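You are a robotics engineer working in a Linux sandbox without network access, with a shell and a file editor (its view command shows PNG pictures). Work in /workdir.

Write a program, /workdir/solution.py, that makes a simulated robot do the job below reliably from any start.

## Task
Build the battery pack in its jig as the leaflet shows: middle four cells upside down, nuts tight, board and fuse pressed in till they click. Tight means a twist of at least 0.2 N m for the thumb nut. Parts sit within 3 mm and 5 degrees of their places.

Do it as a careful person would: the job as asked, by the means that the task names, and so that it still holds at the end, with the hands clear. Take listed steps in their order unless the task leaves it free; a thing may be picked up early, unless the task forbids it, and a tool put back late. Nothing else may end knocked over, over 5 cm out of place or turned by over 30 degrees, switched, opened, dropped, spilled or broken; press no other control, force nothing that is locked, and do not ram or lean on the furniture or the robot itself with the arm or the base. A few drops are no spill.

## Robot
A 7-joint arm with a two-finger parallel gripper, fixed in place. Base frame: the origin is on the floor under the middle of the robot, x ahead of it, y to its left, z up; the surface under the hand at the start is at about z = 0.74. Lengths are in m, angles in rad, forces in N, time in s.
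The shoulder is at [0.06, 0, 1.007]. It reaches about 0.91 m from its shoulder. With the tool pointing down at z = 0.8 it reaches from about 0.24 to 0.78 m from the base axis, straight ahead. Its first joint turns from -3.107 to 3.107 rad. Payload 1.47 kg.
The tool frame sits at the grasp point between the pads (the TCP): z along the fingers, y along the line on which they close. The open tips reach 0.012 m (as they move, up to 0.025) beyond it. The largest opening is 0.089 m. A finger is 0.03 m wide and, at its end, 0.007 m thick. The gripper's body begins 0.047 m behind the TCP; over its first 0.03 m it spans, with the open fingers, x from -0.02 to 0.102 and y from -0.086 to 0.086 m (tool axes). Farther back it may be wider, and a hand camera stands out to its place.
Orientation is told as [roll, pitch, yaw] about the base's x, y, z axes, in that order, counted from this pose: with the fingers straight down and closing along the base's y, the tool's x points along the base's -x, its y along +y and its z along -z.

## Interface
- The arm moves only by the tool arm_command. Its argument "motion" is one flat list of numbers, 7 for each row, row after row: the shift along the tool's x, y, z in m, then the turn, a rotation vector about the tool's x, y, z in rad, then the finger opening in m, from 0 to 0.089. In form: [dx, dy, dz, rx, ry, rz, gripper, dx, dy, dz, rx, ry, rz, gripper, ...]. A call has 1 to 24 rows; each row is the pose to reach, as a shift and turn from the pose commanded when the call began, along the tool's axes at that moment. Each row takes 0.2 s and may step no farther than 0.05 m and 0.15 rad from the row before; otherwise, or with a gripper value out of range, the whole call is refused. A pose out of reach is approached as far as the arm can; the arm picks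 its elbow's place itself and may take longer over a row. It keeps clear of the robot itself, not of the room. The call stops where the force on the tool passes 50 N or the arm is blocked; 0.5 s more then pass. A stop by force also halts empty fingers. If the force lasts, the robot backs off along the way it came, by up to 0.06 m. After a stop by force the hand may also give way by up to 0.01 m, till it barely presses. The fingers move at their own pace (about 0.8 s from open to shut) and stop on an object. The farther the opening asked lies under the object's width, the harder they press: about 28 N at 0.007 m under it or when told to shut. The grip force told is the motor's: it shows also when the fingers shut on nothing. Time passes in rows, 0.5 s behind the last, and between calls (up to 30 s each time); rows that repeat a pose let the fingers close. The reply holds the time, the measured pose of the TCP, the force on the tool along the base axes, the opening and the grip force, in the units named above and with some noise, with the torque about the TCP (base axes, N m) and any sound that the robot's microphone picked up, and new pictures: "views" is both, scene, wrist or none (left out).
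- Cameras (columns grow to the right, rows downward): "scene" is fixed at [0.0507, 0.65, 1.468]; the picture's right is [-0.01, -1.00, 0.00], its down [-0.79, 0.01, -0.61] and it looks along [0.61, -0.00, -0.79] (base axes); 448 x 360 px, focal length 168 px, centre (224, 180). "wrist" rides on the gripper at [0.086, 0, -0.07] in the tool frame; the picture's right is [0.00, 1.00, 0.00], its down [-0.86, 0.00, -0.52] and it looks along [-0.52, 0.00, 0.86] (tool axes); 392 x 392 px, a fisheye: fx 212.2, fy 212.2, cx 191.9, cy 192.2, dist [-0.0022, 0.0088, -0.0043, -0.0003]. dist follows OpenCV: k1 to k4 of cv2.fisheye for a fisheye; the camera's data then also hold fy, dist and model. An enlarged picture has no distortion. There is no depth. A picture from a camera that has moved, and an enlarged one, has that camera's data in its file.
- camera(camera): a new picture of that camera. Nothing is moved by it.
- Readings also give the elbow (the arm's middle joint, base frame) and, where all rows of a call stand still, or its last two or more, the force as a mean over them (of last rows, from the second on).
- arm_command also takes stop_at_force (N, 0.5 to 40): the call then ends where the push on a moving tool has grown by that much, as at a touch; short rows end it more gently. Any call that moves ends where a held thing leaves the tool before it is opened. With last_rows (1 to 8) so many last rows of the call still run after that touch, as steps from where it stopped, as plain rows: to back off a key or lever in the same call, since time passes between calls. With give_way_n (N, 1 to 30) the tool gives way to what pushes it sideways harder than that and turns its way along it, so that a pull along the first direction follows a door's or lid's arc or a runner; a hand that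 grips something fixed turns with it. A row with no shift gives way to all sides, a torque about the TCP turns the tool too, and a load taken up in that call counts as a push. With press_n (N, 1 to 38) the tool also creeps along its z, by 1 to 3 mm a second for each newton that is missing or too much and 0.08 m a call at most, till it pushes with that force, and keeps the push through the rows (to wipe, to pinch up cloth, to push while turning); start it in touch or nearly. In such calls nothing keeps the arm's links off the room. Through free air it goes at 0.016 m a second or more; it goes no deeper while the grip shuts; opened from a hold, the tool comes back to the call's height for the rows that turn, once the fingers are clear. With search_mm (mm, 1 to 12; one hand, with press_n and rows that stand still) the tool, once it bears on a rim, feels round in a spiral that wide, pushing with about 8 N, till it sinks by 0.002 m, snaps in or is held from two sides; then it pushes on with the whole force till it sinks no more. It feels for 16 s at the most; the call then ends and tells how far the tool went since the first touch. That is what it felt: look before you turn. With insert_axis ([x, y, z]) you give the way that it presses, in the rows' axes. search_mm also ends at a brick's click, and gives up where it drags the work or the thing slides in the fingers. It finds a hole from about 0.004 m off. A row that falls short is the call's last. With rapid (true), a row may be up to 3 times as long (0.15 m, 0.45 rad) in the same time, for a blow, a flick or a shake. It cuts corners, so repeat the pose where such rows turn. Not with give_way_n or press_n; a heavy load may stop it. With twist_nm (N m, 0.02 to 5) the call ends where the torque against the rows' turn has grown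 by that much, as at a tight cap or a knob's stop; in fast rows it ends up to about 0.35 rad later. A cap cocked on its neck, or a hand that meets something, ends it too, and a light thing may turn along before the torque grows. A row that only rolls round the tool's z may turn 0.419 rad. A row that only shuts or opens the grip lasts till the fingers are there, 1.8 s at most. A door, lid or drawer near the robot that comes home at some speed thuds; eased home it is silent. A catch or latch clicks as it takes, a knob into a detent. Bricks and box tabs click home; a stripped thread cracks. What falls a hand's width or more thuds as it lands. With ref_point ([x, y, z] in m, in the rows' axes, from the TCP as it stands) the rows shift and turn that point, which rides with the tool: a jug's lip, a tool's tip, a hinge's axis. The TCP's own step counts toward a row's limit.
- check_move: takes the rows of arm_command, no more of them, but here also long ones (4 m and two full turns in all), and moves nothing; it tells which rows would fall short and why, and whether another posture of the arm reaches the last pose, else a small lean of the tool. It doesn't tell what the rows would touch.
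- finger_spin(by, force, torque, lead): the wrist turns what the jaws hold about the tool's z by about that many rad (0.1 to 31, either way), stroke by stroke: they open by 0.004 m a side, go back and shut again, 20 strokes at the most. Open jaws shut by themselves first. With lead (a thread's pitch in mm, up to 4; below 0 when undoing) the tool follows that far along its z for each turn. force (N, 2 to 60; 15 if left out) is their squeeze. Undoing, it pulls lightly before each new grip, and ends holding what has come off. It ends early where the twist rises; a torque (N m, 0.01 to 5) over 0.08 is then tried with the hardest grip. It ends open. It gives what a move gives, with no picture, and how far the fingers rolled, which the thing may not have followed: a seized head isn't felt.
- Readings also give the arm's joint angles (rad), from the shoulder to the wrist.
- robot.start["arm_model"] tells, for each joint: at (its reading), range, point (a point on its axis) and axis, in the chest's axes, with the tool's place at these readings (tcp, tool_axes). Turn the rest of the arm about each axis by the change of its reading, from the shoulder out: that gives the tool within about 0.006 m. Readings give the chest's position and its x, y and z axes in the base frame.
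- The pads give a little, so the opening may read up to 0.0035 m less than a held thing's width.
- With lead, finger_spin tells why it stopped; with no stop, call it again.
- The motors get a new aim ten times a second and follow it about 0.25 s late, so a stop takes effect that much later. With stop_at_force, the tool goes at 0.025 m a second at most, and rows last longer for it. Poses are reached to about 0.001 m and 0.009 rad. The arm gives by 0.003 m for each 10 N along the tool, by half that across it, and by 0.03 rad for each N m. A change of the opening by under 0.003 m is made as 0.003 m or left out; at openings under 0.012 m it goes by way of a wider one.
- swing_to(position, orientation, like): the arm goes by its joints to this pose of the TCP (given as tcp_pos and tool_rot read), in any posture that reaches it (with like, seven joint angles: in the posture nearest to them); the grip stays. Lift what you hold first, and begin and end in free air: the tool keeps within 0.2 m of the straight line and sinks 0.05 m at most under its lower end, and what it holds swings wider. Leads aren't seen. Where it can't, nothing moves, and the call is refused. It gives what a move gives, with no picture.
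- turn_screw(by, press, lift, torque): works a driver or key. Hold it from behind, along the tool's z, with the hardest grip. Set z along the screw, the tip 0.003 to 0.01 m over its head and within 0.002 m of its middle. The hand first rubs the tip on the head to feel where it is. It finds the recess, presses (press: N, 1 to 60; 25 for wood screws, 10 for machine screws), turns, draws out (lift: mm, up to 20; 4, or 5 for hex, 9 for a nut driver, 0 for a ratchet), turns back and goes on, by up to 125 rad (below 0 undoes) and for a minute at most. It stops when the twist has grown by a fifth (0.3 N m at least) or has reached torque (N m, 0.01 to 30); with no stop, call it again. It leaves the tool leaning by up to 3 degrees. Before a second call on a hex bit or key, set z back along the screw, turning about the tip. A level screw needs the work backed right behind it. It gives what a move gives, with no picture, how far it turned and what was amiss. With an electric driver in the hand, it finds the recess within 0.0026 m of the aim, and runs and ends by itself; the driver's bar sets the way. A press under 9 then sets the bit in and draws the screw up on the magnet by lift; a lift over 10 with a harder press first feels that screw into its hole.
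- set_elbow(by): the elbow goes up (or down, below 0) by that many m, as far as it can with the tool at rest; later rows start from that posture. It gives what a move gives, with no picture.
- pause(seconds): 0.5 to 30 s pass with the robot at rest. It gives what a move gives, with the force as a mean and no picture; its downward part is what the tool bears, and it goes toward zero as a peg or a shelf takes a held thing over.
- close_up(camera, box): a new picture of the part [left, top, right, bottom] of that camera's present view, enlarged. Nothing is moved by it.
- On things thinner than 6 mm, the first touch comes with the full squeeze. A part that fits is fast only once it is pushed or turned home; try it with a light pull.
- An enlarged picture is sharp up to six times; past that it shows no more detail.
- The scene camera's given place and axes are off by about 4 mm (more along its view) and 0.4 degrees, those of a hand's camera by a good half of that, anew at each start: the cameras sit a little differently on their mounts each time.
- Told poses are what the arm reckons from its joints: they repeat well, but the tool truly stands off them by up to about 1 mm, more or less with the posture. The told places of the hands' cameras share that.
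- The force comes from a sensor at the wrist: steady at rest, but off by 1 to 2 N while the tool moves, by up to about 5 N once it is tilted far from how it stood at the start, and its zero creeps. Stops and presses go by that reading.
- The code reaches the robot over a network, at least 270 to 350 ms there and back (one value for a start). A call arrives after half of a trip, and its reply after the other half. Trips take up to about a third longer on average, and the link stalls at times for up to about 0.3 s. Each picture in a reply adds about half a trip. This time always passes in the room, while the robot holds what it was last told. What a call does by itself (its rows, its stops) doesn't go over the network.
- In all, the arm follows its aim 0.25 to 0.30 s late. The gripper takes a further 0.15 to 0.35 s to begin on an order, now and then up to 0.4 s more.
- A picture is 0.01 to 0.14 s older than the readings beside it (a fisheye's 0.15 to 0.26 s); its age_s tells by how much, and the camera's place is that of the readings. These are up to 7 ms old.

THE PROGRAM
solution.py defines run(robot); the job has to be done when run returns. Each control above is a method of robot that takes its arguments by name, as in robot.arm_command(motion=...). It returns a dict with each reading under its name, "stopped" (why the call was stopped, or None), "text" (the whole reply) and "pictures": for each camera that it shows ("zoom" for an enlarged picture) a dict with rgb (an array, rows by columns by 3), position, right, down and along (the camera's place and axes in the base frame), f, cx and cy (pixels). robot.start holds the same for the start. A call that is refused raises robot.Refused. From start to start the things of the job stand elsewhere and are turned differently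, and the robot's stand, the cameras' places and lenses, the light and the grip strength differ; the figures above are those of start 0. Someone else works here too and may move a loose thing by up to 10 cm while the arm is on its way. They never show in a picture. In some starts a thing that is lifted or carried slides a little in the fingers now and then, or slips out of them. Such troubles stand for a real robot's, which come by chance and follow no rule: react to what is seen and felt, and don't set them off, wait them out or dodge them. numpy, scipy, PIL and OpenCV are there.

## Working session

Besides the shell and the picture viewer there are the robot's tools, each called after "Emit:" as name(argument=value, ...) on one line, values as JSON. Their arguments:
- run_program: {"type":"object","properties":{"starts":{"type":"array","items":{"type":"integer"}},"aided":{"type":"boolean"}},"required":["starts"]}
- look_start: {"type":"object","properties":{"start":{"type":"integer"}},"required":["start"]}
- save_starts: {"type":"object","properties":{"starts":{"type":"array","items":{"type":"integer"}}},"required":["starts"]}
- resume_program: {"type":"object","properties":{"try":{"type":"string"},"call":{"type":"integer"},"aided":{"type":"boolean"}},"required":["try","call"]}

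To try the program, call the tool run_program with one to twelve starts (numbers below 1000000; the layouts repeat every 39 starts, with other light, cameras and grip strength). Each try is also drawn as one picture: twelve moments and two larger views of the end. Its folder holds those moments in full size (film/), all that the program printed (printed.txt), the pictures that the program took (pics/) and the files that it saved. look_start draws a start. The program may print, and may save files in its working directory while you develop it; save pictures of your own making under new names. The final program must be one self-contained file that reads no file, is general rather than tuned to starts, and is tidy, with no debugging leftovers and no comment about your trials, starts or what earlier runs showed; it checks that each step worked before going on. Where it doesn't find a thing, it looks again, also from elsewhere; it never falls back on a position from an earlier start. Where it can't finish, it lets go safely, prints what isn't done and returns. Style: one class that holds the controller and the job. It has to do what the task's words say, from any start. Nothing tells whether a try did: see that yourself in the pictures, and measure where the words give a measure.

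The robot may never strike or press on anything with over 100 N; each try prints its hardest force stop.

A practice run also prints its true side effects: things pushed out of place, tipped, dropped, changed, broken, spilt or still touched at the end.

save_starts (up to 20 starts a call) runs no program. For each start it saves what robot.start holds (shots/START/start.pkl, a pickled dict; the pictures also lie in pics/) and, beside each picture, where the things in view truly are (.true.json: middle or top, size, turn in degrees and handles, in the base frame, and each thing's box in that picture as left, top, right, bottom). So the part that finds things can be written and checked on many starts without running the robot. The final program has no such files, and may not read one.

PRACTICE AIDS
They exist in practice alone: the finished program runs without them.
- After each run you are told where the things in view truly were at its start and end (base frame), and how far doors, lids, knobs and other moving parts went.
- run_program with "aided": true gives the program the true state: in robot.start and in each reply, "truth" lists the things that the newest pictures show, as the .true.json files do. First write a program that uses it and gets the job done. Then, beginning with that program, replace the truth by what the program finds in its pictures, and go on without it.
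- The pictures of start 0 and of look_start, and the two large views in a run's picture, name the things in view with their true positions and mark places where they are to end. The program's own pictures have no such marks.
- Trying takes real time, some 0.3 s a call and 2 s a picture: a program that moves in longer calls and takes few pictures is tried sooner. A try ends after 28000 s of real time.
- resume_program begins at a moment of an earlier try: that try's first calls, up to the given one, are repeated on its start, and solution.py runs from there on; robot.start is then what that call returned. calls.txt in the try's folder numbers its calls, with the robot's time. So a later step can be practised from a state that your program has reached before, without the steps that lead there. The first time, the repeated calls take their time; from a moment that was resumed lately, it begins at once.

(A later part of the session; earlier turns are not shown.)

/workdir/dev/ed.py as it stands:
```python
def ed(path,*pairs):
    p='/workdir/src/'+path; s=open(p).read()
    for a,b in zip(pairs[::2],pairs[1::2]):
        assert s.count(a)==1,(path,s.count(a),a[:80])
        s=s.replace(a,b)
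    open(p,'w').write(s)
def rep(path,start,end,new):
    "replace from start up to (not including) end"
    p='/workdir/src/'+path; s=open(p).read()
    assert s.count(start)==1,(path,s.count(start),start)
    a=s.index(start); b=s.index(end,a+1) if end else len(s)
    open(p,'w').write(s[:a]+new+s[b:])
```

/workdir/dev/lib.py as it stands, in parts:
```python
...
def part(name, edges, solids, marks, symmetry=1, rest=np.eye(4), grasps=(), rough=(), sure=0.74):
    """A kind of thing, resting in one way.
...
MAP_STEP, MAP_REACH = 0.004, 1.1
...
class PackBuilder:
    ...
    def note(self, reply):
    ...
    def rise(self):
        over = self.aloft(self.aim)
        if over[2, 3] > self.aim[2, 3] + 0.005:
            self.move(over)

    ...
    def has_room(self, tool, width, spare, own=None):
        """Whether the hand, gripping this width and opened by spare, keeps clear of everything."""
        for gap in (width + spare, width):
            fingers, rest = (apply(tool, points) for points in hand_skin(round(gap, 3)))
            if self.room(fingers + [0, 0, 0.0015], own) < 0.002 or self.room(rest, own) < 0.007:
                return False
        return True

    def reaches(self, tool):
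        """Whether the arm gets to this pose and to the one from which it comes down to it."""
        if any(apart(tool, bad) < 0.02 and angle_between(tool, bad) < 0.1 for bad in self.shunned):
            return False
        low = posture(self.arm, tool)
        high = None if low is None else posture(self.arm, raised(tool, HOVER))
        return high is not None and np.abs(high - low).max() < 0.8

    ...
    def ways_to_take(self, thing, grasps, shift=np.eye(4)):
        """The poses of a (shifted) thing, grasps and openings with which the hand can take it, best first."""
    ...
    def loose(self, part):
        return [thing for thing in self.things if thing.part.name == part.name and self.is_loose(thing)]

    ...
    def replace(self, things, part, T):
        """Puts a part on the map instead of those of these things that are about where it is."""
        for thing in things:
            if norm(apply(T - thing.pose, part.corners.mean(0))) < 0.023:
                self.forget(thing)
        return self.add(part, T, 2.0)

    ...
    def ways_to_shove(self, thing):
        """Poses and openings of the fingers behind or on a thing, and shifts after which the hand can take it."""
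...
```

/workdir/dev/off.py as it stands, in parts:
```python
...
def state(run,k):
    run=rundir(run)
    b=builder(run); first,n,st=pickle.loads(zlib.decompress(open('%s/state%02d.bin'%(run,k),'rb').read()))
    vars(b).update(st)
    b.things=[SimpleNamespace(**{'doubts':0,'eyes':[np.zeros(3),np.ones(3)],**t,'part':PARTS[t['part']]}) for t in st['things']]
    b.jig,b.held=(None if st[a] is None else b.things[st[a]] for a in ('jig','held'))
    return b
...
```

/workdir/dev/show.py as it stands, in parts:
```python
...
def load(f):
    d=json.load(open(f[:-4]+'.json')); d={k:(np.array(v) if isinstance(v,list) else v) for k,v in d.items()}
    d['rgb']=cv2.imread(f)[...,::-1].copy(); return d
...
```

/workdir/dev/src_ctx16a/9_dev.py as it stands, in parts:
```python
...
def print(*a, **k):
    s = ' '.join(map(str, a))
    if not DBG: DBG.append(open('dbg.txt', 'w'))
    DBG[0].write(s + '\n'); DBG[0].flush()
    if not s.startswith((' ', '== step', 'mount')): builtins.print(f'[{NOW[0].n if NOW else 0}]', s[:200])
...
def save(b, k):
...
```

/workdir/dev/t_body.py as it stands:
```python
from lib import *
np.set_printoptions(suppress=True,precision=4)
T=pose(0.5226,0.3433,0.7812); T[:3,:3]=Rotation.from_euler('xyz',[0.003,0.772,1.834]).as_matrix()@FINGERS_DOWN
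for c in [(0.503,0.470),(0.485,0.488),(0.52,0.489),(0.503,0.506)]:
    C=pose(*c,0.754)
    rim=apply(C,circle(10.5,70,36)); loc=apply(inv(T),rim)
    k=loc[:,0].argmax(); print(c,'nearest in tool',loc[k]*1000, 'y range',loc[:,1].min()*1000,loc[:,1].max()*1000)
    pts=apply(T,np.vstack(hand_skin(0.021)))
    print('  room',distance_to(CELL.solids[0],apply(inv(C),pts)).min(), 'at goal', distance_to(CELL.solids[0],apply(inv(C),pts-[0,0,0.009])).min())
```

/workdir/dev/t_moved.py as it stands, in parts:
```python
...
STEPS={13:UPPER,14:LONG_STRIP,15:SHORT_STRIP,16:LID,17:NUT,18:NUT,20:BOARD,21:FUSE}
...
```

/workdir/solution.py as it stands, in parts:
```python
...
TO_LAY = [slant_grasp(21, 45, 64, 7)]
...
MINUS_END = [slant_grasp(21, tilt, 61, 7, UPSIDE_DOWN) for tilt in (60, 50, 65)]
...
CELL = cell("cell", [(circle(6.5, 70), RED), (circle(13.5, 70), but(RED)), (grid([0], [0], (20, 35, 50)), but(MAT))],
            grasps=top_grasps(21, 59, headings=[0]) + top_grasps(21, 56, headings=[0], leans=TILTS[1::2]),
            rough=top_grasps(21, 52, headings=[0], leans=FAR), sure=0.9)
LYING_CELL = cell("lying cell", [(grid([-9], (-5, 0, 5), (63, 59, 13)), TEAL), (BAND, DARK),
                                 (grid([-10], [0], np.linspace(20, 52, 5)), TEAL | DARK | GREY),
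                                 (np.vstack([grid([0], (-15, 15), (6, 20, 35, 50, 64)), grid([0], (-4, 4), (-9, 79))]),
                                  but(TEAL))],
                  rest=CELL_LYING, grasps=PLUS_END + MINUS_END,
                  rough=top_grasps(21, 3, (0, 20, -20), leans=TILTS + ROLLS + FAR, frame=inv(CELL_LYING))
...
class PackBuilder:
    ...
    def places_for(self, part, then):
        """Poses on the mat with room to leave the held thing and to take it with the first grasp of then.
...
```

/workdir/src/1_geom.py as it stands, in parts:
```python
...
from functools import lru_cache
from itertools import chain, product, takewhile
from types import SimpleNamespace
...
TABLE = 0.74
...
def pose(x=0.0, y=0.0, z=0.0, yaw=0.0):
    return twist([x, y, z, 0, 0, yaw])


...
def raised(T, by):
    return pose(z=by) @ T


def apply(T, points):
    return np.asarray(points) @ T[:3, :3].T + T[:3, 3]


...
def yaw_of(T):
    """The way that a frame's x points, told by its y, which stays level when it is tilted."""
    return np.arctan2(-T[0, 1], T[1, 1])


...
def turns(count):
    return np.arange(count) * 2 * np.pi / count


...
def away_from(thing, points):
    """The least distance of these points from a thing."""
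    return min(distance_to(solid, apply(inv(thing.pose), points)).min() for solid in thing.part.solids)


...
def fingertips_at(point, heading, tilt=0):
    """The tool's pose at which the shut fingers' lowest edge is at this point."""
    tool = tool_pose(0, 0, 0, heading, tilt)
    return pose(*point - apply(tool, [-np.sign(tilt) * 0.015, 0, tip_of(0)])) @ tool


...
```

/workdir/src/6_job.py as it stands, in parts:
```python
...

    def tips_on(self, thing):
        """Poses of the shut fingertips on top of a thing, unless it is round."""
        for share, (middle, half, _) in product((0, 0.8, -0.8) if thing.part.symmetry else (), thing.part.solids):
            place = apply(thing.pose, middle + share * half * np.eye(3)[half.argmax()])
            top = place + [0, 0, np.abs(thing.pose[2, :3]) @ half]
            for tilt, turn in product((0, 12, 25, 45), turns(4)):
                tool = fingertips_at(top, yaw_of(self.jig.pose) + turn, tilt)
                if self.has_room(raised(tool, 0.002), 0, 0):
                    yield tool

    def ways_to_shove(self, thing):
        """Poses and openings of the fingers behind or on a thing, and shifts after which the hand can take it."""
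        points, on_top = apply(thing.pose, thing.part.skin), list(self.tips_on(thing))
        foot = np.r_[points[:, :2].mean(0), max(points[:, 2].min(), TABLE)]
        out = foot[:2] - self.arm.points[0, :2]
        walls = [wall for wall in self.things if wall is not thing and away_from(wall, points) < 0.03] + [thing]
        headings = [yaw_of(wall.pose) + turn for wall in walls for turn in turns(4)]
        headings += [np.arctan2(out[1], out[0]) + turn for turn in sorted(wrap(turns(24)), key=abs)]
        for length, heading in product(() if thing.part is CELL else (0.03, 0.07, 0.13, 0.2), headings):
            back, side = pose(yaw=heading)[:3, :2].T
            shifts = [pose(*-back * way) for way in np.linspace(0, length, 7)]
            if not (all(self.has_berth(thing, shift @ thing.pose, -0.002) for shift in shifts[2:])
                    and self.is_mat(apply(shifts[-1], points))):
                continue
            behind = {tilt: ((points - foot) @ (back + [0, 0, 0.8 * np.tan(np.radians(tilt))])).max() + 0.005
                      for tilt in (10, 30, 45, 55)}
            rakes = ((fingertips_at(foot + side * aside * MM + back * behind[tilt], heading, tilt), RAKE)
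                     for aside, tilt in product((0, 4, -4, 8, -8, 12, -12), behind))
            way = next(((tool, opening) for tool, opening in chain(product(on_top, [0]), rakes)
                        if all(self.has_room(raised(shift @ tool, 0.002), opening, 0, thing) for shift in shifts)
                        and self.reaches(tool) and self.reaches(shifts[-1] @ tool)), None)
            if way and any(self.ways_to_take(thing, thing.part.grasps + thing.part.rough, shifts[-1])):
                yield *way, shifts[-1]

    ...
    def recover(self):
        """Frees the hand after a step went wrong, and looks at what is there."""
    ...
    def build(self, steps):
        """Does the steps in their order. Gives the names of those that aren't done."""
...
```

```bash
cd /workdir/dev && cat > t_moved2.py <<'EOF'
from off import *
from t_moved import STEPS
import multiprocessing as mp, os
def setup(r):
    run,k,name,_,T,_=r
    b=state(run,k); part=STEPS[k]; b.shunned=[]; b.avoided=[]; b.held=None
    t=max([t for t in b.loose(part) if t.part is part],key=lambda t:t.score); T0=t.pose
    hull=cv2.convexHull(((apply(T0,part.corners)[:,1::-1]+MAP_REACH)/MAP_STEP).astype(np.int32))
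    m=b.mat.astype(np.uint8); cv2.fillConvexPoly(m,hull,1); cv2.polylines(m,[hull],True,1,5); b.mat=m>0
    t.pose=T; return b,t,T0
def one(r):
    b,t,T0=setup(r); t0=time.time()
    w=next(b.ways_to_shove(t),None) if not any(b.ways_to_take(t,t.part.grasps+t.part.rough)) else 'take'
    pts=apply(t.pose,t.part.skin); near=min((o for o in b.things if o is not t),key=lambda o:away_from(o,pts))
    s='%s %d %-13s at %s r %.3f (was %.3f) near %s %.0f mm: '%(r[0],r[1],r[2],t.pose[:2,3],norm(t.pose[:2,3]-[0.06,0]),norm(T0[:2,3]-[0.06,0]),near.part.name,away_from(near,pts)*1000)
    s+='NONE' if w is None else w if w=='take' else 'open %.3f len %.2f tilt %.0f'%(w[1],norm(w[2][:2,3]),np.degrees(np.arccos(-w[0][2,2])))
    return s+' %.1fs'%(time.time()-t0)
if __name__=='__main__':
    res=[r for r in pickle.load(open('moved0.pkl','rb')) if r[3]=='hard']
    res.append(('68.225',20,'circuit board','hard',pose(0.784,0.275,TABLE,np.radians(-135)),0))
    with mp.Pool(2) as p: out=p.map(one,res,1)
    open(sys.argv[1],'w').write('\n'.join(out)+'\n')
    print(sum('NONE' in o for o in out),'of',len(out))
EOF
time OMP_NUM_THREADS=1 OPENBLAS_NUM_THREADS=1 timeout 570 python3 t_moved2.py a.txt; sort -k3,3 -s a.txt
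```

```text
0/perch0347.bin       7.6s true [([0.167, 0.522, 0.797], 180)] -> 0.61 err 1 tilt 179/180 
0/perch0359.bin       7.6s true [([0.167, 0.522, 0.797], 180)] -> 0.61 err 1 tilt 180/180 
0/perch0371.bin       5.1s true [] -> 0.29 err 23 tilt 176/180 KNOWN
0/perch0470.bin       7.5s true [([0.216, 0.545, 0.797], 180), ([0.167, 0.522, 0.797], 180)] -> 0.64 err 1 tilt 179/180 
0/perch0482.bin       7.3s true [([0.216, 0.545, 0.797], 180), ([0.167, 0.522, 0.797], 180)] -> 0.63 err 1 tilt 180/180 
0/perch0494.bin       6.7s true [([0.216, 0.545, 0.797], 180)] -> 0.63 err 1 tilt 179/180 
0/perch0506.bin       0.6s true []
0/perch0606.bin       7.2s true [([0.47, 0.408, 0.751], 90)] -> 0.79 err 1 tilt 90/90 
0/perch0619.bin       6.9s true [([0.216, 0.545, 0.797], 180)] -> 0.62 err 1 tilt 180/180 
0/perch0635.bin       6.7s true [([0.216, 0.545, 0.797], 180), ([0.47, 0.408, 0.751], 90)] -> 0.79 err 1 tilt 91/90 
0/perch0648.bin       0.5s true []
0/perch0725.bin       6.5s true [([0.3, 0.24, 0.75], 90)] -> 0.53 err 58 tilt 174/90 
0/perch0738.bin       6.7s true [([0.216, 0.545, 0.797], 180)] -> 0.58 err 1 tilt 180/180 
0/perch0750.bin       6.6s true [([0.3, 0.24, 0.75], 90), ([0.216, 0.545, 0.797], 180)] -> 0.68 err 1 tilt 180/180 
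0/perch0826.bin       7.0s true [([0.3, 0.24, 0.75], 90)] -> 0.87 err 126 tilt 90/180 KNOWN
0/perch0839.bin       0.8s true [([0.216, 0.545, 0.797], 180), ([0.118, 0.63, 0.779], 0)]
0/perch0856.bin       6.9s true [([0.3, 0.24, 0.75], 90), ([0.216, 0.545, 0.797], 180)] -> 0.84 err 126 tilt 90/180 KNOWN
0/perch1024.bin       6.7s true [([0.3, 0.24, 0.75], 90), ([0.216, 0.545, 0.797], 180)] -> 0.73 err 60 tilt 180/90 
0/perch1118.bin       0.7s true []
0/perch1136.bin       0.7s true []
0/perch1202.bin       0.8s true []
0/perch1256.bin       0.7s true []
0/perch1334.bin       1.0s true []
0/perch1388.bin       0.8s true []
0/perch1406.bin       1.0s true []
0/perch1460.bin       0.6s true []
0/perch1478.bin       0.8s true []
0/perch1532.bin       0.8s true []
0/perch1550.bin       0.7s true []
11/perch0103.bin      7.3s true [([0.532, 0.037, 0.772], 90)] -> 0.73 err 1 tilt 89/90 
11/perch0162.bin      6.9s true [([0.516, -0.152, 0.751], 90), ([0.532, 0.037, 0.772], 90)] -> 0.81 err 1 tilt 90/90 
11/perch0180.bin      7.5s true [([0.516, -0.152, 0.751], 90), ([0.532, 0.037, 0.772], 90)] -> 0.82 err 1 tilt 89/90 
11/perch0196.bin      6.4s true [([0.516, -0.152, 0.751], 90)] -> 0.78 err 2 tilt 94/90 
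11/perch0263.bin      7.3s true [([0.485, -0.08, 0.75], 90), ([0.532, 0.037, 0.772], 90)] -> 0.81 err 1 tilt 90/90 
11/perch0294.bin      7.8s true [([0.485, -0.08, 0.75], 90), ([0.532, 0.037, 0.772], 90)] -> 0.85 err 2 tilt 89/90 
11/perch0370.bin      7.3s true [([0.753, -0.104, 0.751], 90), ([0.532, 0.037, 0.772], 90)] -> 0.85 err 2 tilt 89/90 
11/perch0389.bin      7.3s true [([0.753, -0.104, 0.751], 90)] -> 0.85 err 2 tilt 90/90 
11/perch0543.bin      6.7s true [([0.804, -0.107, 0.75], 90)] -> 0.87 err 1 tilt 90/90 
11/perch0677.bin      1.4s true []
11/perch0694.bin      7.1s true [([0.804, -0.107, 0.75], 90)] -> 0.58 err 2 tilt 91/90 
11/perch0714.bin      1.2s true []
11/perch0788.bin      6.8s true [([0.508, -0.234, 0.751], 90)] -> 0.79 err 2 tilt 90/90 
11/perch0806.bin      7.0s true [([0.508, -0.234, 0.751], 90)] -> 0.82 err 2 tilt 90/90 
11/perch0819.bin      0.6s true []
11/perch0831.bin      1.0s true []
11/perch0882.bin      6.7s true [([0.582, -0.243, 0.801], 14)] -> 0.94 err 1 tilt 15/14 
11/perch0894.bin      6.7s true [([0.582, -0.243, 0.801], 14)] -> 0.93 err 1 tilt 15/14 
14/perch0227.bin      6.7s true [([0.184, 0.582, 0.782], 51)] -> 0.85 err 1 tilt 51/51 
14/perch0358.bin      7.3s true [([0.188, 0.595, 0.772], 90)] -> 0.75 err 1 tilt 90/90 
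14/perch0658.bin      6.8s true [([0.37, 0.248, 0.751], 89)] -> 0.77 err 1 tilt 89/89 
14/perch0676.bin      6.4s true [([0.37, 0.248, 0.751], 89)] -> 0.71 err 1 tilt 89/89 
14/perch0694.bin      5.7s true [([0.37, 0.248, 0.751], 89)] -> 0.80 err 1 tilt 89/89 
14/perch0707.bin      1.3s true []
14/perch0793.bin      7.3s true [([0.407, 0.472, 0.751], 90)] -> 0.74 err 0 tilt 90/90 
14/perch0809.bin      6.6s true [([0.407, 0.472, 0.751], 90)] -> 0.68 err 0 tilt 90/90 
14/perch0828.bin      1.2s true []
14/perch0875.bin      0.9s true []
14/perch0920.bin      6.4s true [([0.153, 0.66, 0.772], 90)] -> 0.80 err 1 tilt 91/90 
14/perch1006.bin      6.5s true [([0.378, 0.382, 0.789], 0)] -> 0.95 err 1 tilt 1/0 
14/perch1020.bin      6.2s true [([0.378, 0.382, 0.789], 0)] -> 0.40 err 8 tilt 174/0 
18/perch0060.bin      6.7s true [([0.35, 0.324, 0.773], 90)] -> 0.77 err 0 tilt 90/90 
18/perch0154.bin      6.4s true [([0.51, 0.408, 0.751], 90)] -> 0.88 err 1 tilt 90/90 
18/perch0177.bin      6.6s true [([0.51, 0.408, 0.751], 90)] -> 0.81 err 14 tilt 89/90 
18/perch0196.bin      5.9s true [([0.51, 0.408, 0.751], 90)] -> 0.77 err 0 tilt 90/90 
18/perch0272.bin      7.0s true [([0.463, 0.484, 0.751], 90)] -> 0.77 err 1 tilt 90/90 
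18/perch0285.bin      1.3s true []
18/perch0468.bin      6.9s true [([0.035, 0.539, 0.751], 90)] -> 0.83 err 1 tilt 90/90 
18/perch0614.bin      5.1s true [([0.172, 0.609, 0.772], 90), ([0.035, 0.539, 0.751], 90)] -> 0.77 err 1 tilt 90/90 
24/perch0107.bin      6.7s true [([0.074, 0.696, 0.751], 90), ([0.143, 0.611, 0.797], 0)] -> 0.82 err 2 tilt 90/90 
24/perch0246.bin      6.8s true [([0.376, 0.396, 0.8], 30), ([0.143, 0.611, 0.797], 0)] -> 0.40 err 2 tilt 145/30 
24/perch0258.bin      6.7s true [([0.376, 0.396, 0.8], 30)] -> 0.94 err 1 tilt 31/30 
27/perch0275.bin      6.9s true [([0.171, 0.648, 0.797], 0)] -> 0.52 err 1 tilt 1/0 
27/perch0288.bin      6.5s true [] -> 0.77 err 1 tilt 1/0 KNOWN
3/perch0141.bin       6.9s true [([0.234, 0.535, 0.797], 0)] -> 0.72 err 1 tilt 1/0 
3/perch0163.bin       6.9s true [([0.234, 0.535, 0.797], 0)] -> 0.94 err 1 tilt 0/0 
3/perch0185.bin       6.7s true [([0.234, 0.535, 0.797], 0)] -> 0.87 err 1 tilt 0/0 
3/perch0256.bin       6.7s true [] -> 0.29 err 10 tilt 120/90 KNOWN
3/perch0269.bin       1.8s true []
3/perch0281.bin       0.9s true []
7/perch0077.bin       7.0s true [([0.264, 0.7, 0.751], 90), ([0.224, 0.645, 0.751], 90)] -> 0.80 err 1 tilt 90/90 
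7/perch0154.bin       6.4s true [([0.473, 0.439, 0.751], 90)] -> 0.84 err 2 tilt 90/90 
7/perch0171.bin       6.7s true [([0.473, 0.439, 0.751], 90)] -> 0.92 err 2 tilt 89/90 
7/perch0189.bin       3.8s true [] -> 0.31 err 16 tilt 159/90 KNOWN
7/perch0206.bin       3.2s true [([0.224, 0.645, 0.751], 90)] -> 0.78 err 2 tilt 90/90 
7/perch0284.bin       3.3s true [([0.156, 0.527, 0.797], 0), ([0.224, 0.645, 0.751], 90)] -> 0.83 err 1 tilt 90/90 
7/perch0337.bin       3.3s true [([0.156, 0.527, 0.797], 0), ([0.224, 0.645, 0.751], 90)] -> 0.72 err 2 tilt 91/90 
7/perch0361.bin       3.3s true [([0.156, 0.527, 0.797], 0), ([0.224, 0.645, 0.751], 90)] -> 0.89 err 1 tilt 91/90 
7/perch0429.bin       7.2s true [([0.156, 0.527, 0.797], 0), ([0.224, 0.645, 0.751], 90)] -> 0.65 err 1 tilt 90/90 
7/perch0455.bin       5.2s true [([0.156, 0.527, 0.797], 0), ([0.224, 0.645, 0.751], 90)] -> 0.78 err 1 tilt 90/90 
7/perch0481.bin       3.3s true [([0.156, 0.527, 0.797], 0), ([0.224, 0.645, 0.751], 90)] -> 0.91 err 1 tilt 90/90 
7/perch0534.bin       3.3s true [([0.12, 0.551, 0.798], 158), ([0.156, 0.527, 0.797], 0)] -> 0.93 err 2 tilt 90/90 
7/perch0552.bin       3.3s true [([0.156, 0.527, 0.797], 0)] -> 0.24 err 17 tilt 179/90 KNOWN
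7/perch0576.bin       3.3s true [([0.12, 0.551, 0.798], 158), ([0.156, 0.527, 0.797], 0)] -> 0.90 err 1 tilt 90/90 
7/perch0602.bin       3.3s true [([0.12, 0.551, 0.798], 158), ([0.156, 0.527, 0.797], 0)] -> 0.91 err 2 tilt 90/90 
7/perch0628.bin       3.3s true [([0.12, 0.551, 0.798], 158), ([0.156, 0.527, 0.797], 0)] -> 0.89 err 1 tilt 89/90 
7/perch0653.bin       3.4s true [([0.12, 0.551, 0.798], 158), ([0.156, 0.527, 0.797], 0)] -> 0.90 err 1 tilt 90/90 
real	9m30.012s
user	0m0.528s
sys	0m0.047s
```

```bash
cd /workdir/dev && pkill -f t_moved; python3 - <<'EOF'
s=open('t_moved2.py').read()
s=s.replace("    w=next(b.ways_to_shove(t),None) if not any(b.ways_to_take(t,t.part.grasps+t.part.rough)) else 'take'\n",
"""    import signal
    def h(*a): raise TimeoutError
    signal.signal(signal.SIGALRM,h); signal.alarm(int(os.environ.get('CAP',6)))
    try: w=next(b.ways_to_shove(t),None) if not any(b.ways_to_take(t,t.part.grasps+t.part.rough)) else 'take'
    except TimeoutError: w='SLOW'
    signal.alarm(0)
""").replace("w if w=='take'","w if isinstance(w,str)").replace("print(sum('NONE' in o for o in out),'of',len(out))","print(sum('NONE' in o for o in out),'none',sum('SLOW' in o for o in out),'slow of',len(out))")
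open('t_moved2.py','w').write(s)
EOF
time OMP_NUM_THREADS=1 OPENBLAS_NUM_THREADS=1 timeout 280 python3 t_moved2.py m1.txt; sort -k3,3 -s m1.txt
```

```text
1 none 36 slow of 78
61.199 20 circuit board at [0.889 0.241] r 0.864 (was 0.862) near leaflet 12 mm: SLOW 6.0s
61.199 20 circuit board at [0.97  0.242] r 0.942 (was 0.862) near leaflet 52 mm: SLOW 6.0s
61.199 20 circuit board at [0.916 0.128] r 0.866 (was 0.862) near lid rest 16 mm: open 0.000 len 0.03 tilt 45 1.5s
61.199 20 circuit board at [0.968 0.151] r 0.921 (was 0.862) near lid rest 65 mm: SLOW 6.0s
61.199 20 circuit board at [0.93  0.114] r 0.877 (was 0.862) near lid rest 15 mm: open 0.000 len 0.03 tilt 45 1.4s
61.199 20 circuit board at [0.978 0.156] r 0.931 (was 0.862) near lid rest 75 mm: SLOW 6.0s
64.219 20 circuit board at [0.55  0.346] r 0.600 (was 0.592) near leaflet 5 mm: open 0.000 len 0.03 tilt 25 2.2s
60.68 20 circuit board at [0.744 0.364] r 0.775 (was 0.724) near leaflet 24 mm: open 0.000 len 0.03 tilt 25 0.8s
61.195 20 circuit board at [0.757 0.362] r 0.786 (was 0.766) near leaflet 26 mm: open 0.000 len 0.03 tilt 45 1.2s
61.196 20 circuit board at [0.928 0.147] r 0.881 (was 0.793) near leaflet 92 mm: SLOW 6.0s
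61.196 20 circuit board at [0.9   0.172] r 0.857 (was 0.793) near leaflet 48 mm: SLOW 6.0s
61.197 20 circuit board at [0.838 0.335] r 0.847 (was 0.775) near tumbled fuse 45 mm: open 0.000 len 0.03 tilt 45 0.9s
61.206 20 circuit board at [ 0.668 -0.622] r 0.869 (was 0.870) near lid rest 52 mm: SLOW 6.0s
61.206 20 circuit board at [ 0.699 -0.639] r 0.904 (was 0.870) near lid rest 85 mm: SLOW 6.0s
61.206 20 circuit board at [ 0.669 -0.634] r 0.879 (was 0.870) near lid rest 54 mm: SLOW 6.0s
61.206 20 circuit board at [ 0.727 -0.625] r 0.914 (was 0.870) near lid rest 112 mm: SLOW 6.0s
61.206 20 circuit board at [ 0.767 -0.652] r 0.962 (was 0.870) near lid rest 152 mm: SLOW 6.0s
61.208 20 circuit board at [0.761 0.474] r 0.846 (was 0.851) near leaflet 15 mm: SLOW 6.0s
61.208 20 circuit board at [0.865 0.429] r 0.912 (was 0.851) near leaflet 126 mm: SLOW 6.0s
61.208 20 circuit board at [0.879 0.474] r 0.947 (was 0.851) near leaflet 105 mm: SLOW 6.0s
61.208 20 circuit board at [0.878 0.396] r 0.908 (was 0.851) near leaflet 152 mm: SLOW 6.0s
64.214 20 circuit board at [ 0.858 -0.365] r 0.878 (was 0.809) near leaflet 28 mm: SLOW 6.0s
64.214 20 circuit board at [ 0.849 -0.345] r 0.861 (was 0.809) near leaflet 8 mm: SLOW 6.0s
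64.214 20 circuit board at [ 0.849 -0.4  ] r 0.885 (was 0.809) near leaflet 64 mm: SLOW 6.0s
68.225 20 circuit board at [0.892 0.206] r 0.857 (was 0.771) near fuse 39 mm: open 0.000 len 0.03 tilt 45 3.9s
68.230 20 circuit board at [0.935 0.324] r 0.933 (was 0.840) near tumbled fuse 71 mm: SLOW 6.0s
68.230 20 circuit board at [0.894 0.315] r 0.891 (was 0.840) near tumbled fuse 19 mm: SLOW 6.0s
68.230 20 circuit board at [0.909 0.366] r 0.925 (was 0.840) near tumbled fuse 59 mm: SLOW 6.0s
68.225 20 circuit board at [0.784 0.275] r 0.774 (was 0.771) near leaflet 7 mm: SLOW 6.0s
64.216 16 clamp lid     at [0.82 0.11] r 0.768 (was 0.688) near circuit board 7 mm: open 0.000 len 0.03 tilt 25 2.9s
64.217 16 clamp lid     at [0.625 0.149] r 0.585 (was 0.524) near lid rest 6 mm: open 0.000 len 0.03 tilt 0 3.4s
60.10 16 clamp lid     at [0.795 0.218] r 0.766 (was 0.667) near circuit board 12 mm: open 0.000 len 0.03 tilt 25 3.7s
60.10 16 clamp lid     at [0.791 0.202] r 0.758 (was 0.667) near lid rest 6 mm: open 0.000 len 0.03 tilt 25 1.4s
60.66 16 clamp lid     at [0.516 0.161] r 0.483 (was 0.528) near lid rest 7 mm: SLOW 6.0s
60.5 16 clamp lid     at [0.641 0.129] r 0.596 (was 0.536) near lid rest 6 mm: open 0.000 len 0.03 tilt 0 4.8s
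61.198 16 clamp lid     at [0.594 0.107] r 0.545 (was 0.585) near lid rest 9 mm: open 0.000 len 0.03 tilt 0 3.7s
61.198 16 clamp lid     at [0.607 0.091] r 0.554 (was 0.585) near lid rest 8 mm: open 0.000 len 0.03 tilt 0 3.7s
61.206 16 clamp lid     at [ 0.608 -0.579] r 0.797 (was 0.701) near lid rest 5 mm: open 0.000 len 0.03 tilt 45 1.6s
64.211 16 clamp lid     at [0.509 0.15 ] r 0.473 (was 0.528) near lid rest 6 mm: open 0.000 len 0.03 tilt 0 2.4s
64.212 16 clamp lid     at [0.517 0.127] r 0.474 (was 0.522) near lid rest 12 mm: SLOW 6.0s
64.213 16 clamp lid     at [0.394 0.179] r 0.379 (was 0.426) near lid rest 6 mm: open 0.000 len 0.03 tilt 0 3.2s
64.214 16 clamp lid     at [ 0.544 -0.332] r 0.588 (was 0.644) near lid rest 8 mm: open 0.000 len 0.03 tilt 0 2.3s
64.37 16 clamp lid     at [0.536 0.089] r 0.484 (was 0.524) near lid rest 7 mm: open 0.000 len 0.03 tilt 0 3.3s
68.230 16 clamp lid     at [0.696 0.119] r 0.647 (was 0.680) near lid rest 5 mm: open 0.000 len 0.03 tilt 0 3.5s
68.230 16 clamp lid     at [0.798 0.197] r 0.764 (was 0.680) near lid rest 21 mm: SLOW 6.0s
64.216 21 fuse          at [0.76  0.031] r 0.700 (was 0.699) near lid rest 7 mm: open 0.000 len 0.03 tilt 0 0.6s
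61.199 21 fuse          at [ 0.785 -0.022] r 0.726 (was 0.656) near lid rest 64 mm: open 0.000 len 0.03 tilt 12 1.1s
64.218 21 fuse          at [0.753 0.193] r 0.720 (was 0.657) near leaflet 124 mm: open 0.000 len 0.03 tilt 12 1.1s
64.218 21 fuse          at [0.791 0.183] r 0.753 (was 0.657) near leaflet 154 mm: SLOW 6.0s
64.220 21 fuse          at [0.576 0.438] r 0.677 (was 0.683) near jig 12 mm: open 0.000 len 0.03 tilt 45 0.7s
55.67 21 fuse          at [0.772 0.142] r 0.726 (was 0.768) near lid rest 14 mm: open 0.000 len 0.03 tilt 0 0.4s
60.10 21 fuse          at [ 0.836 -0.115] r 0.785 (was 0.743) near lid rest 167 mm: open 0.000 len 0.07 tilt 25 4.4s
60.10 21 fuse          at [ 0.856 -0.072] r 0.799 (was 0.743) near lid rest 134 mm: SLOW 6.0s
60.10 21 fuse          at [ 0.82  -0.023] r 0.760 (was 0.743) near lid rest 75 mm: open 0.000 len 0.03 tilt 25 1.4s
60.10 21 fuse          at [0.832 0.01 ] r 0.772 (was 0.743) near lid rest 53 mm: SLOW 6.0s
60.10 21 fuse          at [ 0.832 -0.008] r 0.772 (was 0.743) near lid rest 67 mm: SLOW 6.0s
60.165 21 fuse          at [ 0.657 -0.01 ] r 0.597 (was 0.565) near lid rest 9 mm: open 0.000 len 0.03 tilt 0 0.5s
60.66 21 fuse          at [0.55  0.383] r 0.622 (was 0.677) near jig 10 mm: open 0.000 len 0.03 tilt 25 1.1s
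60.66 21 fuse          at [0.493 0.455] r 0.628 (was 0.677) near jig 20 mm: SLOW 6.0s
60.66 21 fuse          at [0.588 0.468] r 0.706 (was 0.677) near leaflet 10 mm: open 0.000 len 0.07 tilt 25 5.2s
60.66 21 fuse          at [0.617 0.4  ] r 0.686 (was 0.677) near leaflet 32 mm: open 0.000 len 0.03 tilt 0 1.8s
60.5 21 fuse          at [0.564 0.438] r 0.668 (was 0.621) near leaflet 25 mm: open 0.000 len 0.03 tilt 0 0.8s
60.5 21 fuse          at [0.486 0.541] r 0.688 (was 0.621) near leaflet 10 mm: open 0.000 len 0.03 tilt 25 0.8s
60.5 21 fuse          at [0.497 0.368] r 0.572 (was 0.621) near jig 13 mm: SLOW 6.0s
61.198 21 fuse          at [0.929 0.171] r 0.886 (was 0.815) near leaflet 161 mm: SLOW 6.0s
61.198 21 fuse          at [0.911 0.084] r 0.855 (was 0.815) near lid rest 160 mm: SLOW 6.0s
61.198 21 fuse          at [0.897 0.184] r 0.856 (was 0.815) near leaflet 129 mm: SLOW 6.0s
61.198 21 fuse          at [0.854 0.23 ] r 0.826 (was 0.815) near leaflet 67 mm: SLOW 6.0s
61.202 21 fuse          at [0.646 0.152] r 0.606 (was 0.557) near lid rest 9 mm: open 0.000 len 0.03 tilt 0 0.8s
61.206 21 fuse          at [ 0.515 -0.501] r 0.677 (was 0.586) near lid rest 5 mm: open 0.000 len 0.03 tilt 0 0.5s
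64.214 21 fuse          at [ 0.728 -0.366] r 0.762 (was 0.707) near leaflet 92 mm: open 0.000 len 0.03 tilt 25 0.5s
64.214 21 fuse          at [ 0.746 -0.368] r 0.778 (was 0.707) near leaflet 83 mm: open 0.000 len 0.07 tilt 25 6.0s
68.225 21 fuse          at [0.915 0.137] r 0.866 (was 0.824) near lid rest 202 mm: SLOW 6.0s
68.225 21 fuse          at [0.896 0.173] r 0.854 (was 0.824) near leaflet 164 mm: open 0.000 len 0.03 tilt 45 3.9s
68.230 21 fuse          at [0.665 0.326] r 0.687 (was 0.780) near lid rest 7 mm: open 0.000 len 0.03 tilt 0 0.8s
64.215 15 short copper strip at [0.34  0.248] r 0.374 (was 0.386) near clamp lid 7 mm: open 0.000 len 0.03 tilt 0 1.2s
61.197 15 short copper strip at [0.364 0.515] r 0.598 (was 0.587) near jig 7 mm: open 0.000 len 0.03 tilt 0 2.9s
61.202 17 thumb nut     at [0.214 0.482] r 0.506 (was 0.465) near tray 5 mm: NONE 2.5s
real	2m36.390s
user	5m3.994s
sys	0m0.183s
```

```bash
cd /workdir/dev && cat > t_b225.py <<'EOF'
from t_moved2 import *
b,t,_=setup(('68.225',20,'circuit board','hard',pose(0.784,0.275,TABLE,np.radians(-135)),0))
t0=time.time()
for si,(middle,half,_) in enumerate(t.part.solids):
  for sx,sy in product((0,.8,-.8),(0,.6,-.6)):
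    top=apply(t.pose,middle+half*[sx,sy,0])+[0,0,half[2]]
    ok=[(tilt,round(np.degrees(h))) for tilt,h in product((0,12,25,45,60),turns(24)) for tool in [fingertips_at(top,h,tilt)] if b.has_room(raised(tool,.002),0,0) and b.reaches(tool)]
    if ok: print(si,sx,sy,ok)
print(time.time()-t0)
EOF
OMP_NUM_THREADS=1 python3 t_b225.py; grep -n "def tool_pose" -A8 ../src/1_geom.py;  grep -n "def turns" -A4 ../src/1_geom.py; grep -n "def skin" -A14 ../src/1_geom.py; grep -n "^def part" -A12 ../src/2_parts.py
```

```text
0 0.8 0 [(45, 75), (45, 90), (60, 60), (60, 75), (60, 90)]
0 0.8 0.6 [(45, 45), (45, 60), (45, 75), (45, 90), (60, 60), (60, 75), (60, 90)]
0 0.8 -0.6 [(60, 60), (60, 75), (60, 90)]
1 0 0 [(60, 75)]
1 0 0.6 [(60, 60), (60, 75)]
1 0 -0.6 [(60, 75)]
1 0.8 0 [(60, 75)]
1 0.8 0.6 [(60, 60), (60, 75)]
1 0.8 -0.6 [(60, 75)]
1 -0.8 0 [(60, 75)]
1 -0.8 0.6 [(60, 75)]
2 0 0 [(60, 60), (60, 75)]
2 0 0.6 [(60, 60), (60, 75)]
2 0 -0.6 [(60, 75), (60, 90)]
2 0.8 0 [(60, 60), (60, 75)]
2 0.8 0.6 [(45, 60), (60, 60), (60, 75)]
2 0.8 -0.6 [(60, 60), (60, 75), (60, 90)]
2 -0.8 0 [(60, 60), (60, 75)]
2 -0.8 0.6 [(60, 60), (60, 75)]
2 -0.8 -0.6 [(60, 75)]
8.12608814239502
78:def tool_pose(x, y, z, heading, tilt=0.0):
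79-    """Fingers down and the camera towards heading; a tilt (degrees) lifts the camera's side."""
80-    return pose(x, y, z, heading + np.pi) @ pitch(180 + tilt)
81-
82-
83-def heading_of(tool):
84-    return wrap(yaw_of(tool) + np.pi)
85-
86-
87:def turns(count):
88-    return np.arange(count) * 2 * np.pi / count
89-
90-
91-def grid(xs, ys, zs):
124:def skin(solid, spacing):
125-    """Points spread over a solid's faces."""
126-    middle, half, _ = solid
127-    axes = [np.linspace(-h, h, int(np.ceil(2 * h / spacing)) + 1) for h in half]
128-    points = np.stack(np.meshgrid(*axes), -1).reshape(-1, 3)
129-    return points[(np.abs(points) > half - 1e-9).any(1)] + middle
130-
131-
132-# ---------------------------------------------------------------- the hand
133-
134-def tip_of(gap):
135-    """How far the fingertips, which swing on links, reach beyond the TCP at this opening."""
136-    return np.sqrt(0.055 ** 2 - (gap / 2 - 0.009) ** 2) - 0.030
137-
138-
179:def part(name, edges, solids, marks, symmetry=1, rest=np.eye(4), grasps=(), rough=(), sure=0.74):
180-    """A kind of thing, resting in one way.
181-
182-    symmetry is the number of equal turns about its z (0 where it is round), and rest its pose over
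183-    the surface. Its grasps serve to put it into the pack, the rough ones only to move it about.
184-    It counts as seen where its marks agree with a picture by a share of sure.
185-    """
186-    points = np.vstack([skin(solid, 0.011) for solid in solids])
187-    return SimpleNamespace(name=name, edges=edges, solids=solids, marks=marks, symmetry=symmetry, rest=rest,
188-                           grasps=list(grasps), rough=list(rough), sure=sure, skin=points,
189-                           corners=np.array(list(product(*zip(points.min(0), points.max(0))))))
190-
191-
```

```bash
cd /workdir/dev && grep -n "^from\|^import" ../src/1_geom.py && cat > e.py <<'EOF'
from ed import *
rep('6_job.py','    def tips_on(self, thing):','    def ways_to_shove','''    def tips_on(self, thing):
        """Poses of the shut fingertips on top of a thing, unless it is round; the upright ones first."""
        leans = chain(product((0, 12, 25, 45), turns(4)), product((25, 45, 60), turns(24)))
        shares = (0, 0.8, -0.8) if thing.part.symmetry else ()
        for (tilt, turn), share, (middle, half, _) in product(leans, shares, thing.part.solids):
            place = apply(thing.pose, middle + share * half * np.eye(3)[half.argmax()])
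            top = place + [0, 0, np.abs(thing.pose[2, :3]) @ half]
            tool = fingertips_at(top, yaw_of(self.jig.pose) + turn, tilt)
            if self.has_room(raised(tool, 0.002), 0, 0) and self.reaches(tool):
                yield tool

''')
ed('6_job.py','''        points, on_top = apply(thing.pose, thing.part.skin), list(self.tips_on(thing))
''','''        points, on_top = apply(thing.pose, thing.part.skin), list(islice(self.tips_on(thing), 30))
''')
EOF
python3 e.py; sed -i 's/^from itertools import chain, product, takewhile/from itertools import chain, islice, product, takewhile/' ../src/1_geom.py; grep -n itertools ../src/1_geom.py
```

```text
7:import re
8:from contextlib import contextmanager, suppress
9:from functools import lru_cache
10:from itertools import chain, product, takewhile
11:from types import SimpleNamespace
13:import cv2
14:import numpy as np
15:from numpy.linalg import inv, norm
16:from scipy.ndimage import gaussian_filter, map_coordinates
17:from scipy.spatial.transform import Rotation
10:from itertools import chain, islice, product, takewhile
```

```bash
cd /workdir/dev && cat > e.py <<'EOF'
from ed import *
rep('6_job.py','    def tips_on(self, thing):','    def ways_to_shove','''    def tips_on(self, thing):
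        """Poses of the shut fingertips on top of a thing, unless it is round; those in line with the jig first."""
        shares = (0, 0.8, -0.8) if thing.part.symmetry else ()
        for tilts, count in (((0, 12, 25, 45), 4), ((25, 45, 60), 24)):
            for share, (middle, half, _), tilt, turn in product(shares, thing.part.solids, tilts, turns(count)):
                place = apply(thing.pose, middle + share * half * np.eye(3)[half.argmax()])
                top = place + [0, 0, np.abs(thing.pose[2, :3]) @ half]
                tool = fingertips_at(top, yaw_of(self.jig.pose) + turn, tilt)
                if self.has_room(raised(tool, 0.002), 0, 0) and self.reaches(tool):
                    yield tool

''')
EOF
python3 e.py; cd ..; cat > dev/h_go.py <<'EOF'
def hook(b):
    b.bias = np.zeros(3); b.note(b.robot.start); b.aim, b.opening = b.tool, b.gap
    b.robot.n = CALL
    b.recover()
    steps = b.steps()
    for k in STEPS_:
        save(b, k); print('== step', k, b.robot.n)
        if b.build(steps[k:k + 1]): break
    with suppress(RuntimeError): b.rise()
    print('end', k)
EOF
(echo "CALL, STEPS_ = 561, (20, 21)"; cat dev/h_go.py) > dev/h_tmp.py; ./mk.py --from 68.225 20 --hook dev/h_tmp.py; cd dev; (OMP_NUM_THREADS=1 OPENBLAS_NUM_THREADS=1 CAP=15 timeout 560 python3 t_moved2.py m2.txt > m2.log 2>&1 &)
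```

```text
resume 068_start225 call 547
ok 2461
```

Emit:
resume_program(try="067_start225", call=561, aided=true)

```text
start 225: the program ran to its end; ended at 1604 s after 148 calls; force stops 0; side effects: none; picture: runs/071_start225/film.png
truly, at the start (base frame, m): round cell middle [0.17, 0.64, 0.779], turned -149.0 degrees; round cell middle [0.178, 0.599, 0.779], turned -102.0 degrees; round cell middle [0.186, 0.557, 0.779], turned -55.0 degrees; round cell middle [0.194, 0.516, 0.779], turned -148.0 degrees; round cell middle [0.211, 0.648, 0.779], turned -101.0 degrees; round cell middle [0.219, 0.607, 0.779], turned -54.0 degrees; round cell middle [0.227, 0.565, 0.779], turned -147.0 degrees; round cell middle [0.235, 0.524, 0.779], turned -100.0 degrees; round cell middle [0.252, 0.656, 0.779], turned -53.0 degrees; round cell middle [0.26, 0.615, 0.779], turned -146.0 degrees; round cell middle [0.268, 0.573, 0.779], turned -99.0 degrees; round cell middle [0.276, 0.532, 0.779], turned -52.0 degrees; upper cell holder middle [0.538, 0.03, 0.747], turned -51.0 degrees; long copper strip middle [0.25, 0.311, 0.75], turned 105.0 degrees; short copper strip middle [0.605, 0.235, 0.75], turned 23.0 degrees; clamp lid middle [0.603, 0.108, 0.76], turned -43.0 degrees
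truly, at the end (base frame, m): upper cell holder middle [0.432, 0.347, 0.819], turned -45.0 degrees; long copper strip middle [0.415, 0.364, 0.834], turned -45.0 degrees; short copper strip middle [0.467, 0.31, 0.834], turned -45.0 degrees; clamp lid middle [0.431, 0.347, 0.829], turned -45.0 degrees; thumb nut middle [0.364, 0.414, 0.839], turned 53.0 degrees; thumb nut middle [0.5, 0.279, 0.839], turned -120.0 degrees; fused circuit board middle [0.44, 0.338, 0.841], turned -45.0 degrees; flat fuse middle [0.451, 0.327, 0.849], turned -45.0 degrees; lower cell holder middle [0.432, 0.346, 0.794], turned -45.0 degrees; leaflet middle [0.633, 0.478, 0.873], turned -53.0 degrees; lid rest middle [0.625, 0.088, 0.749], turned -43.0 degrees; twelve-well cell stand middle [0.223, 0.586, 0.751], turned -79.0 degrees
[709] end 21
```

```bash
cd /workdir; cat runs/071_start225/dbg.txt | cut -c1-220 | head -40; cat dev/m2.log; grep -E "SLOW|NONE" dev/m2.txt | sort -k3,3 -s; tail -1 dev/m2.txt; pgrep -f t_moved
```

```text
== step 20 562
   insert circuit board drop 0.0 probe 0 0 short 0.0002
   push 12 [0.4322 0.3464 0.8651] [-1.4  1.1 10.6] False
  [635] arm_command [0.4314, 0.3466, 0.8639] F [-1.1, 0.9, 20.1] gap 0.0259 {'heard': 'snap'}
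   push 23 [0.4318 0.3467 0.8639] [-2.2  2.  21.3] True
  [643] sits circuit board share 1.00 change [0.1 0.6 0.2] [-0.   0.  -0.1] at [0.4405 0.3387 0.8416] | vs fused circui [0.5 0.7 0.6] tilt 0
  [645] sits circuit board share 1.00 change [ 0. -0. -0.] [-0. -0. -0.] at [0.4406 0.3387 0.8415] | vs fused circui [0.6 0.7 0.5] tilt 0
== step 21 645
   plug 0 settled [-0.16 -0.2   9.71]
   plug 12 [ 0.19 -0.49  4.68] [0.4 0.9 9.8] False
   plug 15 [-0.09 -0.56  3.08] [-0.1 -1.1 12.8] False
  [698] arm_command [0.4678, 0.31, 0.8698] F [0.4, 2.2, 11.4] gap 0.0191 {'heard': 'snap'}
   plug 18 [ 0.25  0.08 -0.47] [ 0.9 -1.2 11.1] True
   plug eased [ 0.14  0.1  -0.51] [-0.4 -1.3  7.4] True
  [707] sits fuse share 0.75 change [-0.1 -0.2  0. ] [ 0.  0. -0.] at [0.4518 0.3272 0.8498] | vs flat fuse [0.8 0.2 0.8] tilt 0
  [709] sits fuse share 0.75 change [ 0. -0. -0.] [ 0. -0.  0.] at [0.4518 0.3271 0.8498] | vs flat fuse [0.8 0.1 0.8] tilt 0
end 21
1 none 12 slow of 78
61.199 20 circuit board at [0.97  0.242] r 0.942 (was 0.862) near leaflet 52 mm: SLOW 15.0s
61.199 20 circuit board at [0.968 0.151] r 0.921 (was 0.862) near lid rest 65 mm: SLOW 15.0s
61.199 20 circuit board at [0.978 0.156] r 0.931 (was 0.862) near lid rest 75 mm: SLOW 15.0s
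61.206 20 circuit board at [ 0.699 -0.639] r 0.904 (was 0.870) near lid rest 85 mm: SLOW 15.0s
61.206 20 circuit board at [ 0.727 -0.625] r 0.914 (was 0.870) near lid rest 112 mm: SLOW 15.0s
61.206 20 circuit board at [ 0.767 -0.652] r 0.962 (was 0.870) near lid rest 152 mm: SLOW 15.0s
61.208 20 circuit board at [0.879 0.474] r 0.947 (was 0.851) near leaflet 105 mm: SLOW 15.0s
68.230 20 circuit board at [0.935 0.324] r 0.933 (was 0.840) near tumbled fuse 71 mm: SLOW 15.0s
68.230 20 circuit board at [0.909 0.366] r 0.925 (was 0.840) near tumbled fuse 59 mm: SLOW 15.0s
68.230 16 clamp lid     at [0.798 0.197] r 0.764 (was 0.680) near lid rest 21 mm: SLOW 15.0s
61.198 21 fuse          at [0.929 0.171] r 0.886 (was 0.815) near leaflet 161 mm: SLOW 15.0s
61.198 21 fuse          at [0.911 0.084] r 0.855 (was 0.815) near lid rest 160 mm: SLOW 15.0s
61.202 17 thumb nut     at [0.214 0.482] r 0.506 (was 0.465) near tray 5 mm: NONE 2.3s
68.225 20 circuit board at [0.784 0.275] r 0.774 (was 0.771) near leaflet 7 mm: open 0.000 len 0.03 tilt 60 2.8s
```

```bash
cd /workdir && ./build.sh lib >/dev/null; cd dev && python3 t_body.py | sed -n 1,2p; cat > t_lay.py <<'EOF'
from off import *
import multiprocessing as mp, os
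def one(run):
    out=[]
    for k in (5,8):
        b=state(run,k); b.shunned=[]; b.avoided=[]
        cells=b.loose(CELL)
        if not cells: out.append('nocell'); continue
        n=sum(any(b.ways_to_take(c,TO_LAY)) for c in cells)
        cell=cells[0]; b.held,b.grasp,b.gap=cell,TO_LAY[0],0.021
        t0=time.time(); T=next(b.places_for(LYING_CELL,MINUS_END),None)
        out.append('%d/%d %s %.1fs'%(n,len(cells),'NONE' if T is None else 'ok',time.time()-t0))
    return run+' '+' | '.join(out)
if __name__=='__main__':
    seen={}
    for f in sorted(glob.glob('/workdir/runs/0[4-6]*/state08.bin')):
        d=f.split('/')[-2]; s=int(d.split('start')[1])
        if os.path.exists(f[:-6]+'05.bin'): seen[s%39]='%d.%d'%(int(d[:3]),s)
    with mp.Pool(2) as p:
        for o in p.imap_unordered(one,list(seen.values())): print(o,flush=True)
EOF
OMP_NUM_THREADS=1 OPENBLAS_NUM_THREADS=1 timeout 150 python3 t_lay.py; cd ..; cat build.sh; ./build.sh final; awk 'length>120' solution.py | wc -l; grep -c DBG solution.py
```

```text
(0.503, 0.47) nearest in tool [ -53.9584  -14.6028 -112.3093] y range -24.141094879836732 -3.219799504158405
  room 0.0022012065970037666 at goal -0.0020570389933844413
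40.132 5/8 ok 3.0s | 3/4 ok 3.3s
61.208 4/8 ok 4.2s | 4/5 ok 4.0s
61.203 5/8 ok 0.4s | 4/5 ok 0.4s
64.212 5/8 ok 1.0s | 4/5 ok 0.7s
61.198 5/8 ok 4.2s | 4/5 ok 4.4s
64.213 6/8 ok 2.3s | 5/5 ok 2.1s
61.195 5/8 ok 0.3s | 4/5 ok 0.2s
61.196 7/8 ok 0.2s | 5/5 ok 0.4s
64.215 6/8 ok 0.2s | 5/5 ok 0.3s
64.214 5/8 ok 3.8s | 4/5 ok 3.6s
64.217 6/8 ok 7.8s | 5/5 ok 7.9s
64.216 6/8 ok 8.3s | 5/5 ok 8.2s
60.66 5/8 ok 0.3s | 4/5 ok 0.1s
54.14 5/8 ok 0.2s | 4/5 ok 0.3s
61.206 7/8 ok 2.7s | 5/5 ok 2.8s
61.199 4/8 ok 0.2s | 3/5 ok 0.1s
60.165 6/8 ok 0.2s | 5/5 ok 0.4s
64.218 5/8 ok 0.2s | 4/5 ok 0.2s
64.220 5/8 ok 0.2s | 4/5 ok 0.1s
64.219 5/8 ok 3.4s | 4/5 ok 7.0s
55.67 5/8 ok 2.2s | 4/5 ok 2.3s
64.221 5/8 ok 2.8s | 4/5 ok 3.0s
60.68 5/8 ok 2.5s | 5/5 ok 2.4s
60.10 6/8 ok 2.3s | 5/5 ok 2.5s
60.5 6/8 ok 0.3s | 5/5 ok 0.2s
61.6 6/8 ok 0.2s | 5/5 ok 0.2s
61.197 4/8 ok 0.2s | 4/5 ok 0.2s
61.202 6/8 ok 0.3s | 5/5 ok 0.2s
64.211 5/8 ok 4.8s | 4/5 ok 4.7s
68.225 5/8 ok 2.2s | 4/5 ok 2.5s
63.34 6/8 ok 0.9s | 5/5 ok 0.8s
61.207 5/8 ok 10.3s | 4/5 ok 10.2s
64.37 5/8 ok 0.3s | 4/5 ok 0.2s
68.230 5/8 ok 4.0s | 3/5 ok 4.2s
#!/bin/bash
# ./build.sh [final|lib]
cd /workdir
case "$1" in
 final) cat src/[1-6]_*.py | grep -v '#DBG' > solution.py ;;
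 lib) cat src/[1-6]_*.py > dev/lib.py ;;
 *) cat src/[1-6]_*.py src/9_dev.py > solution.py; cat src/[1-6]_*.py > dev/lib.py ;;
esac
python3 -m py_compile solution.py && wc -l solution.py
2297 solution.py
0
0
```

```bash
cd /workdir && cp solution.py dev/final_17a.py && cp -r src dev/src_ctx17a
```

```text
(no output)
```

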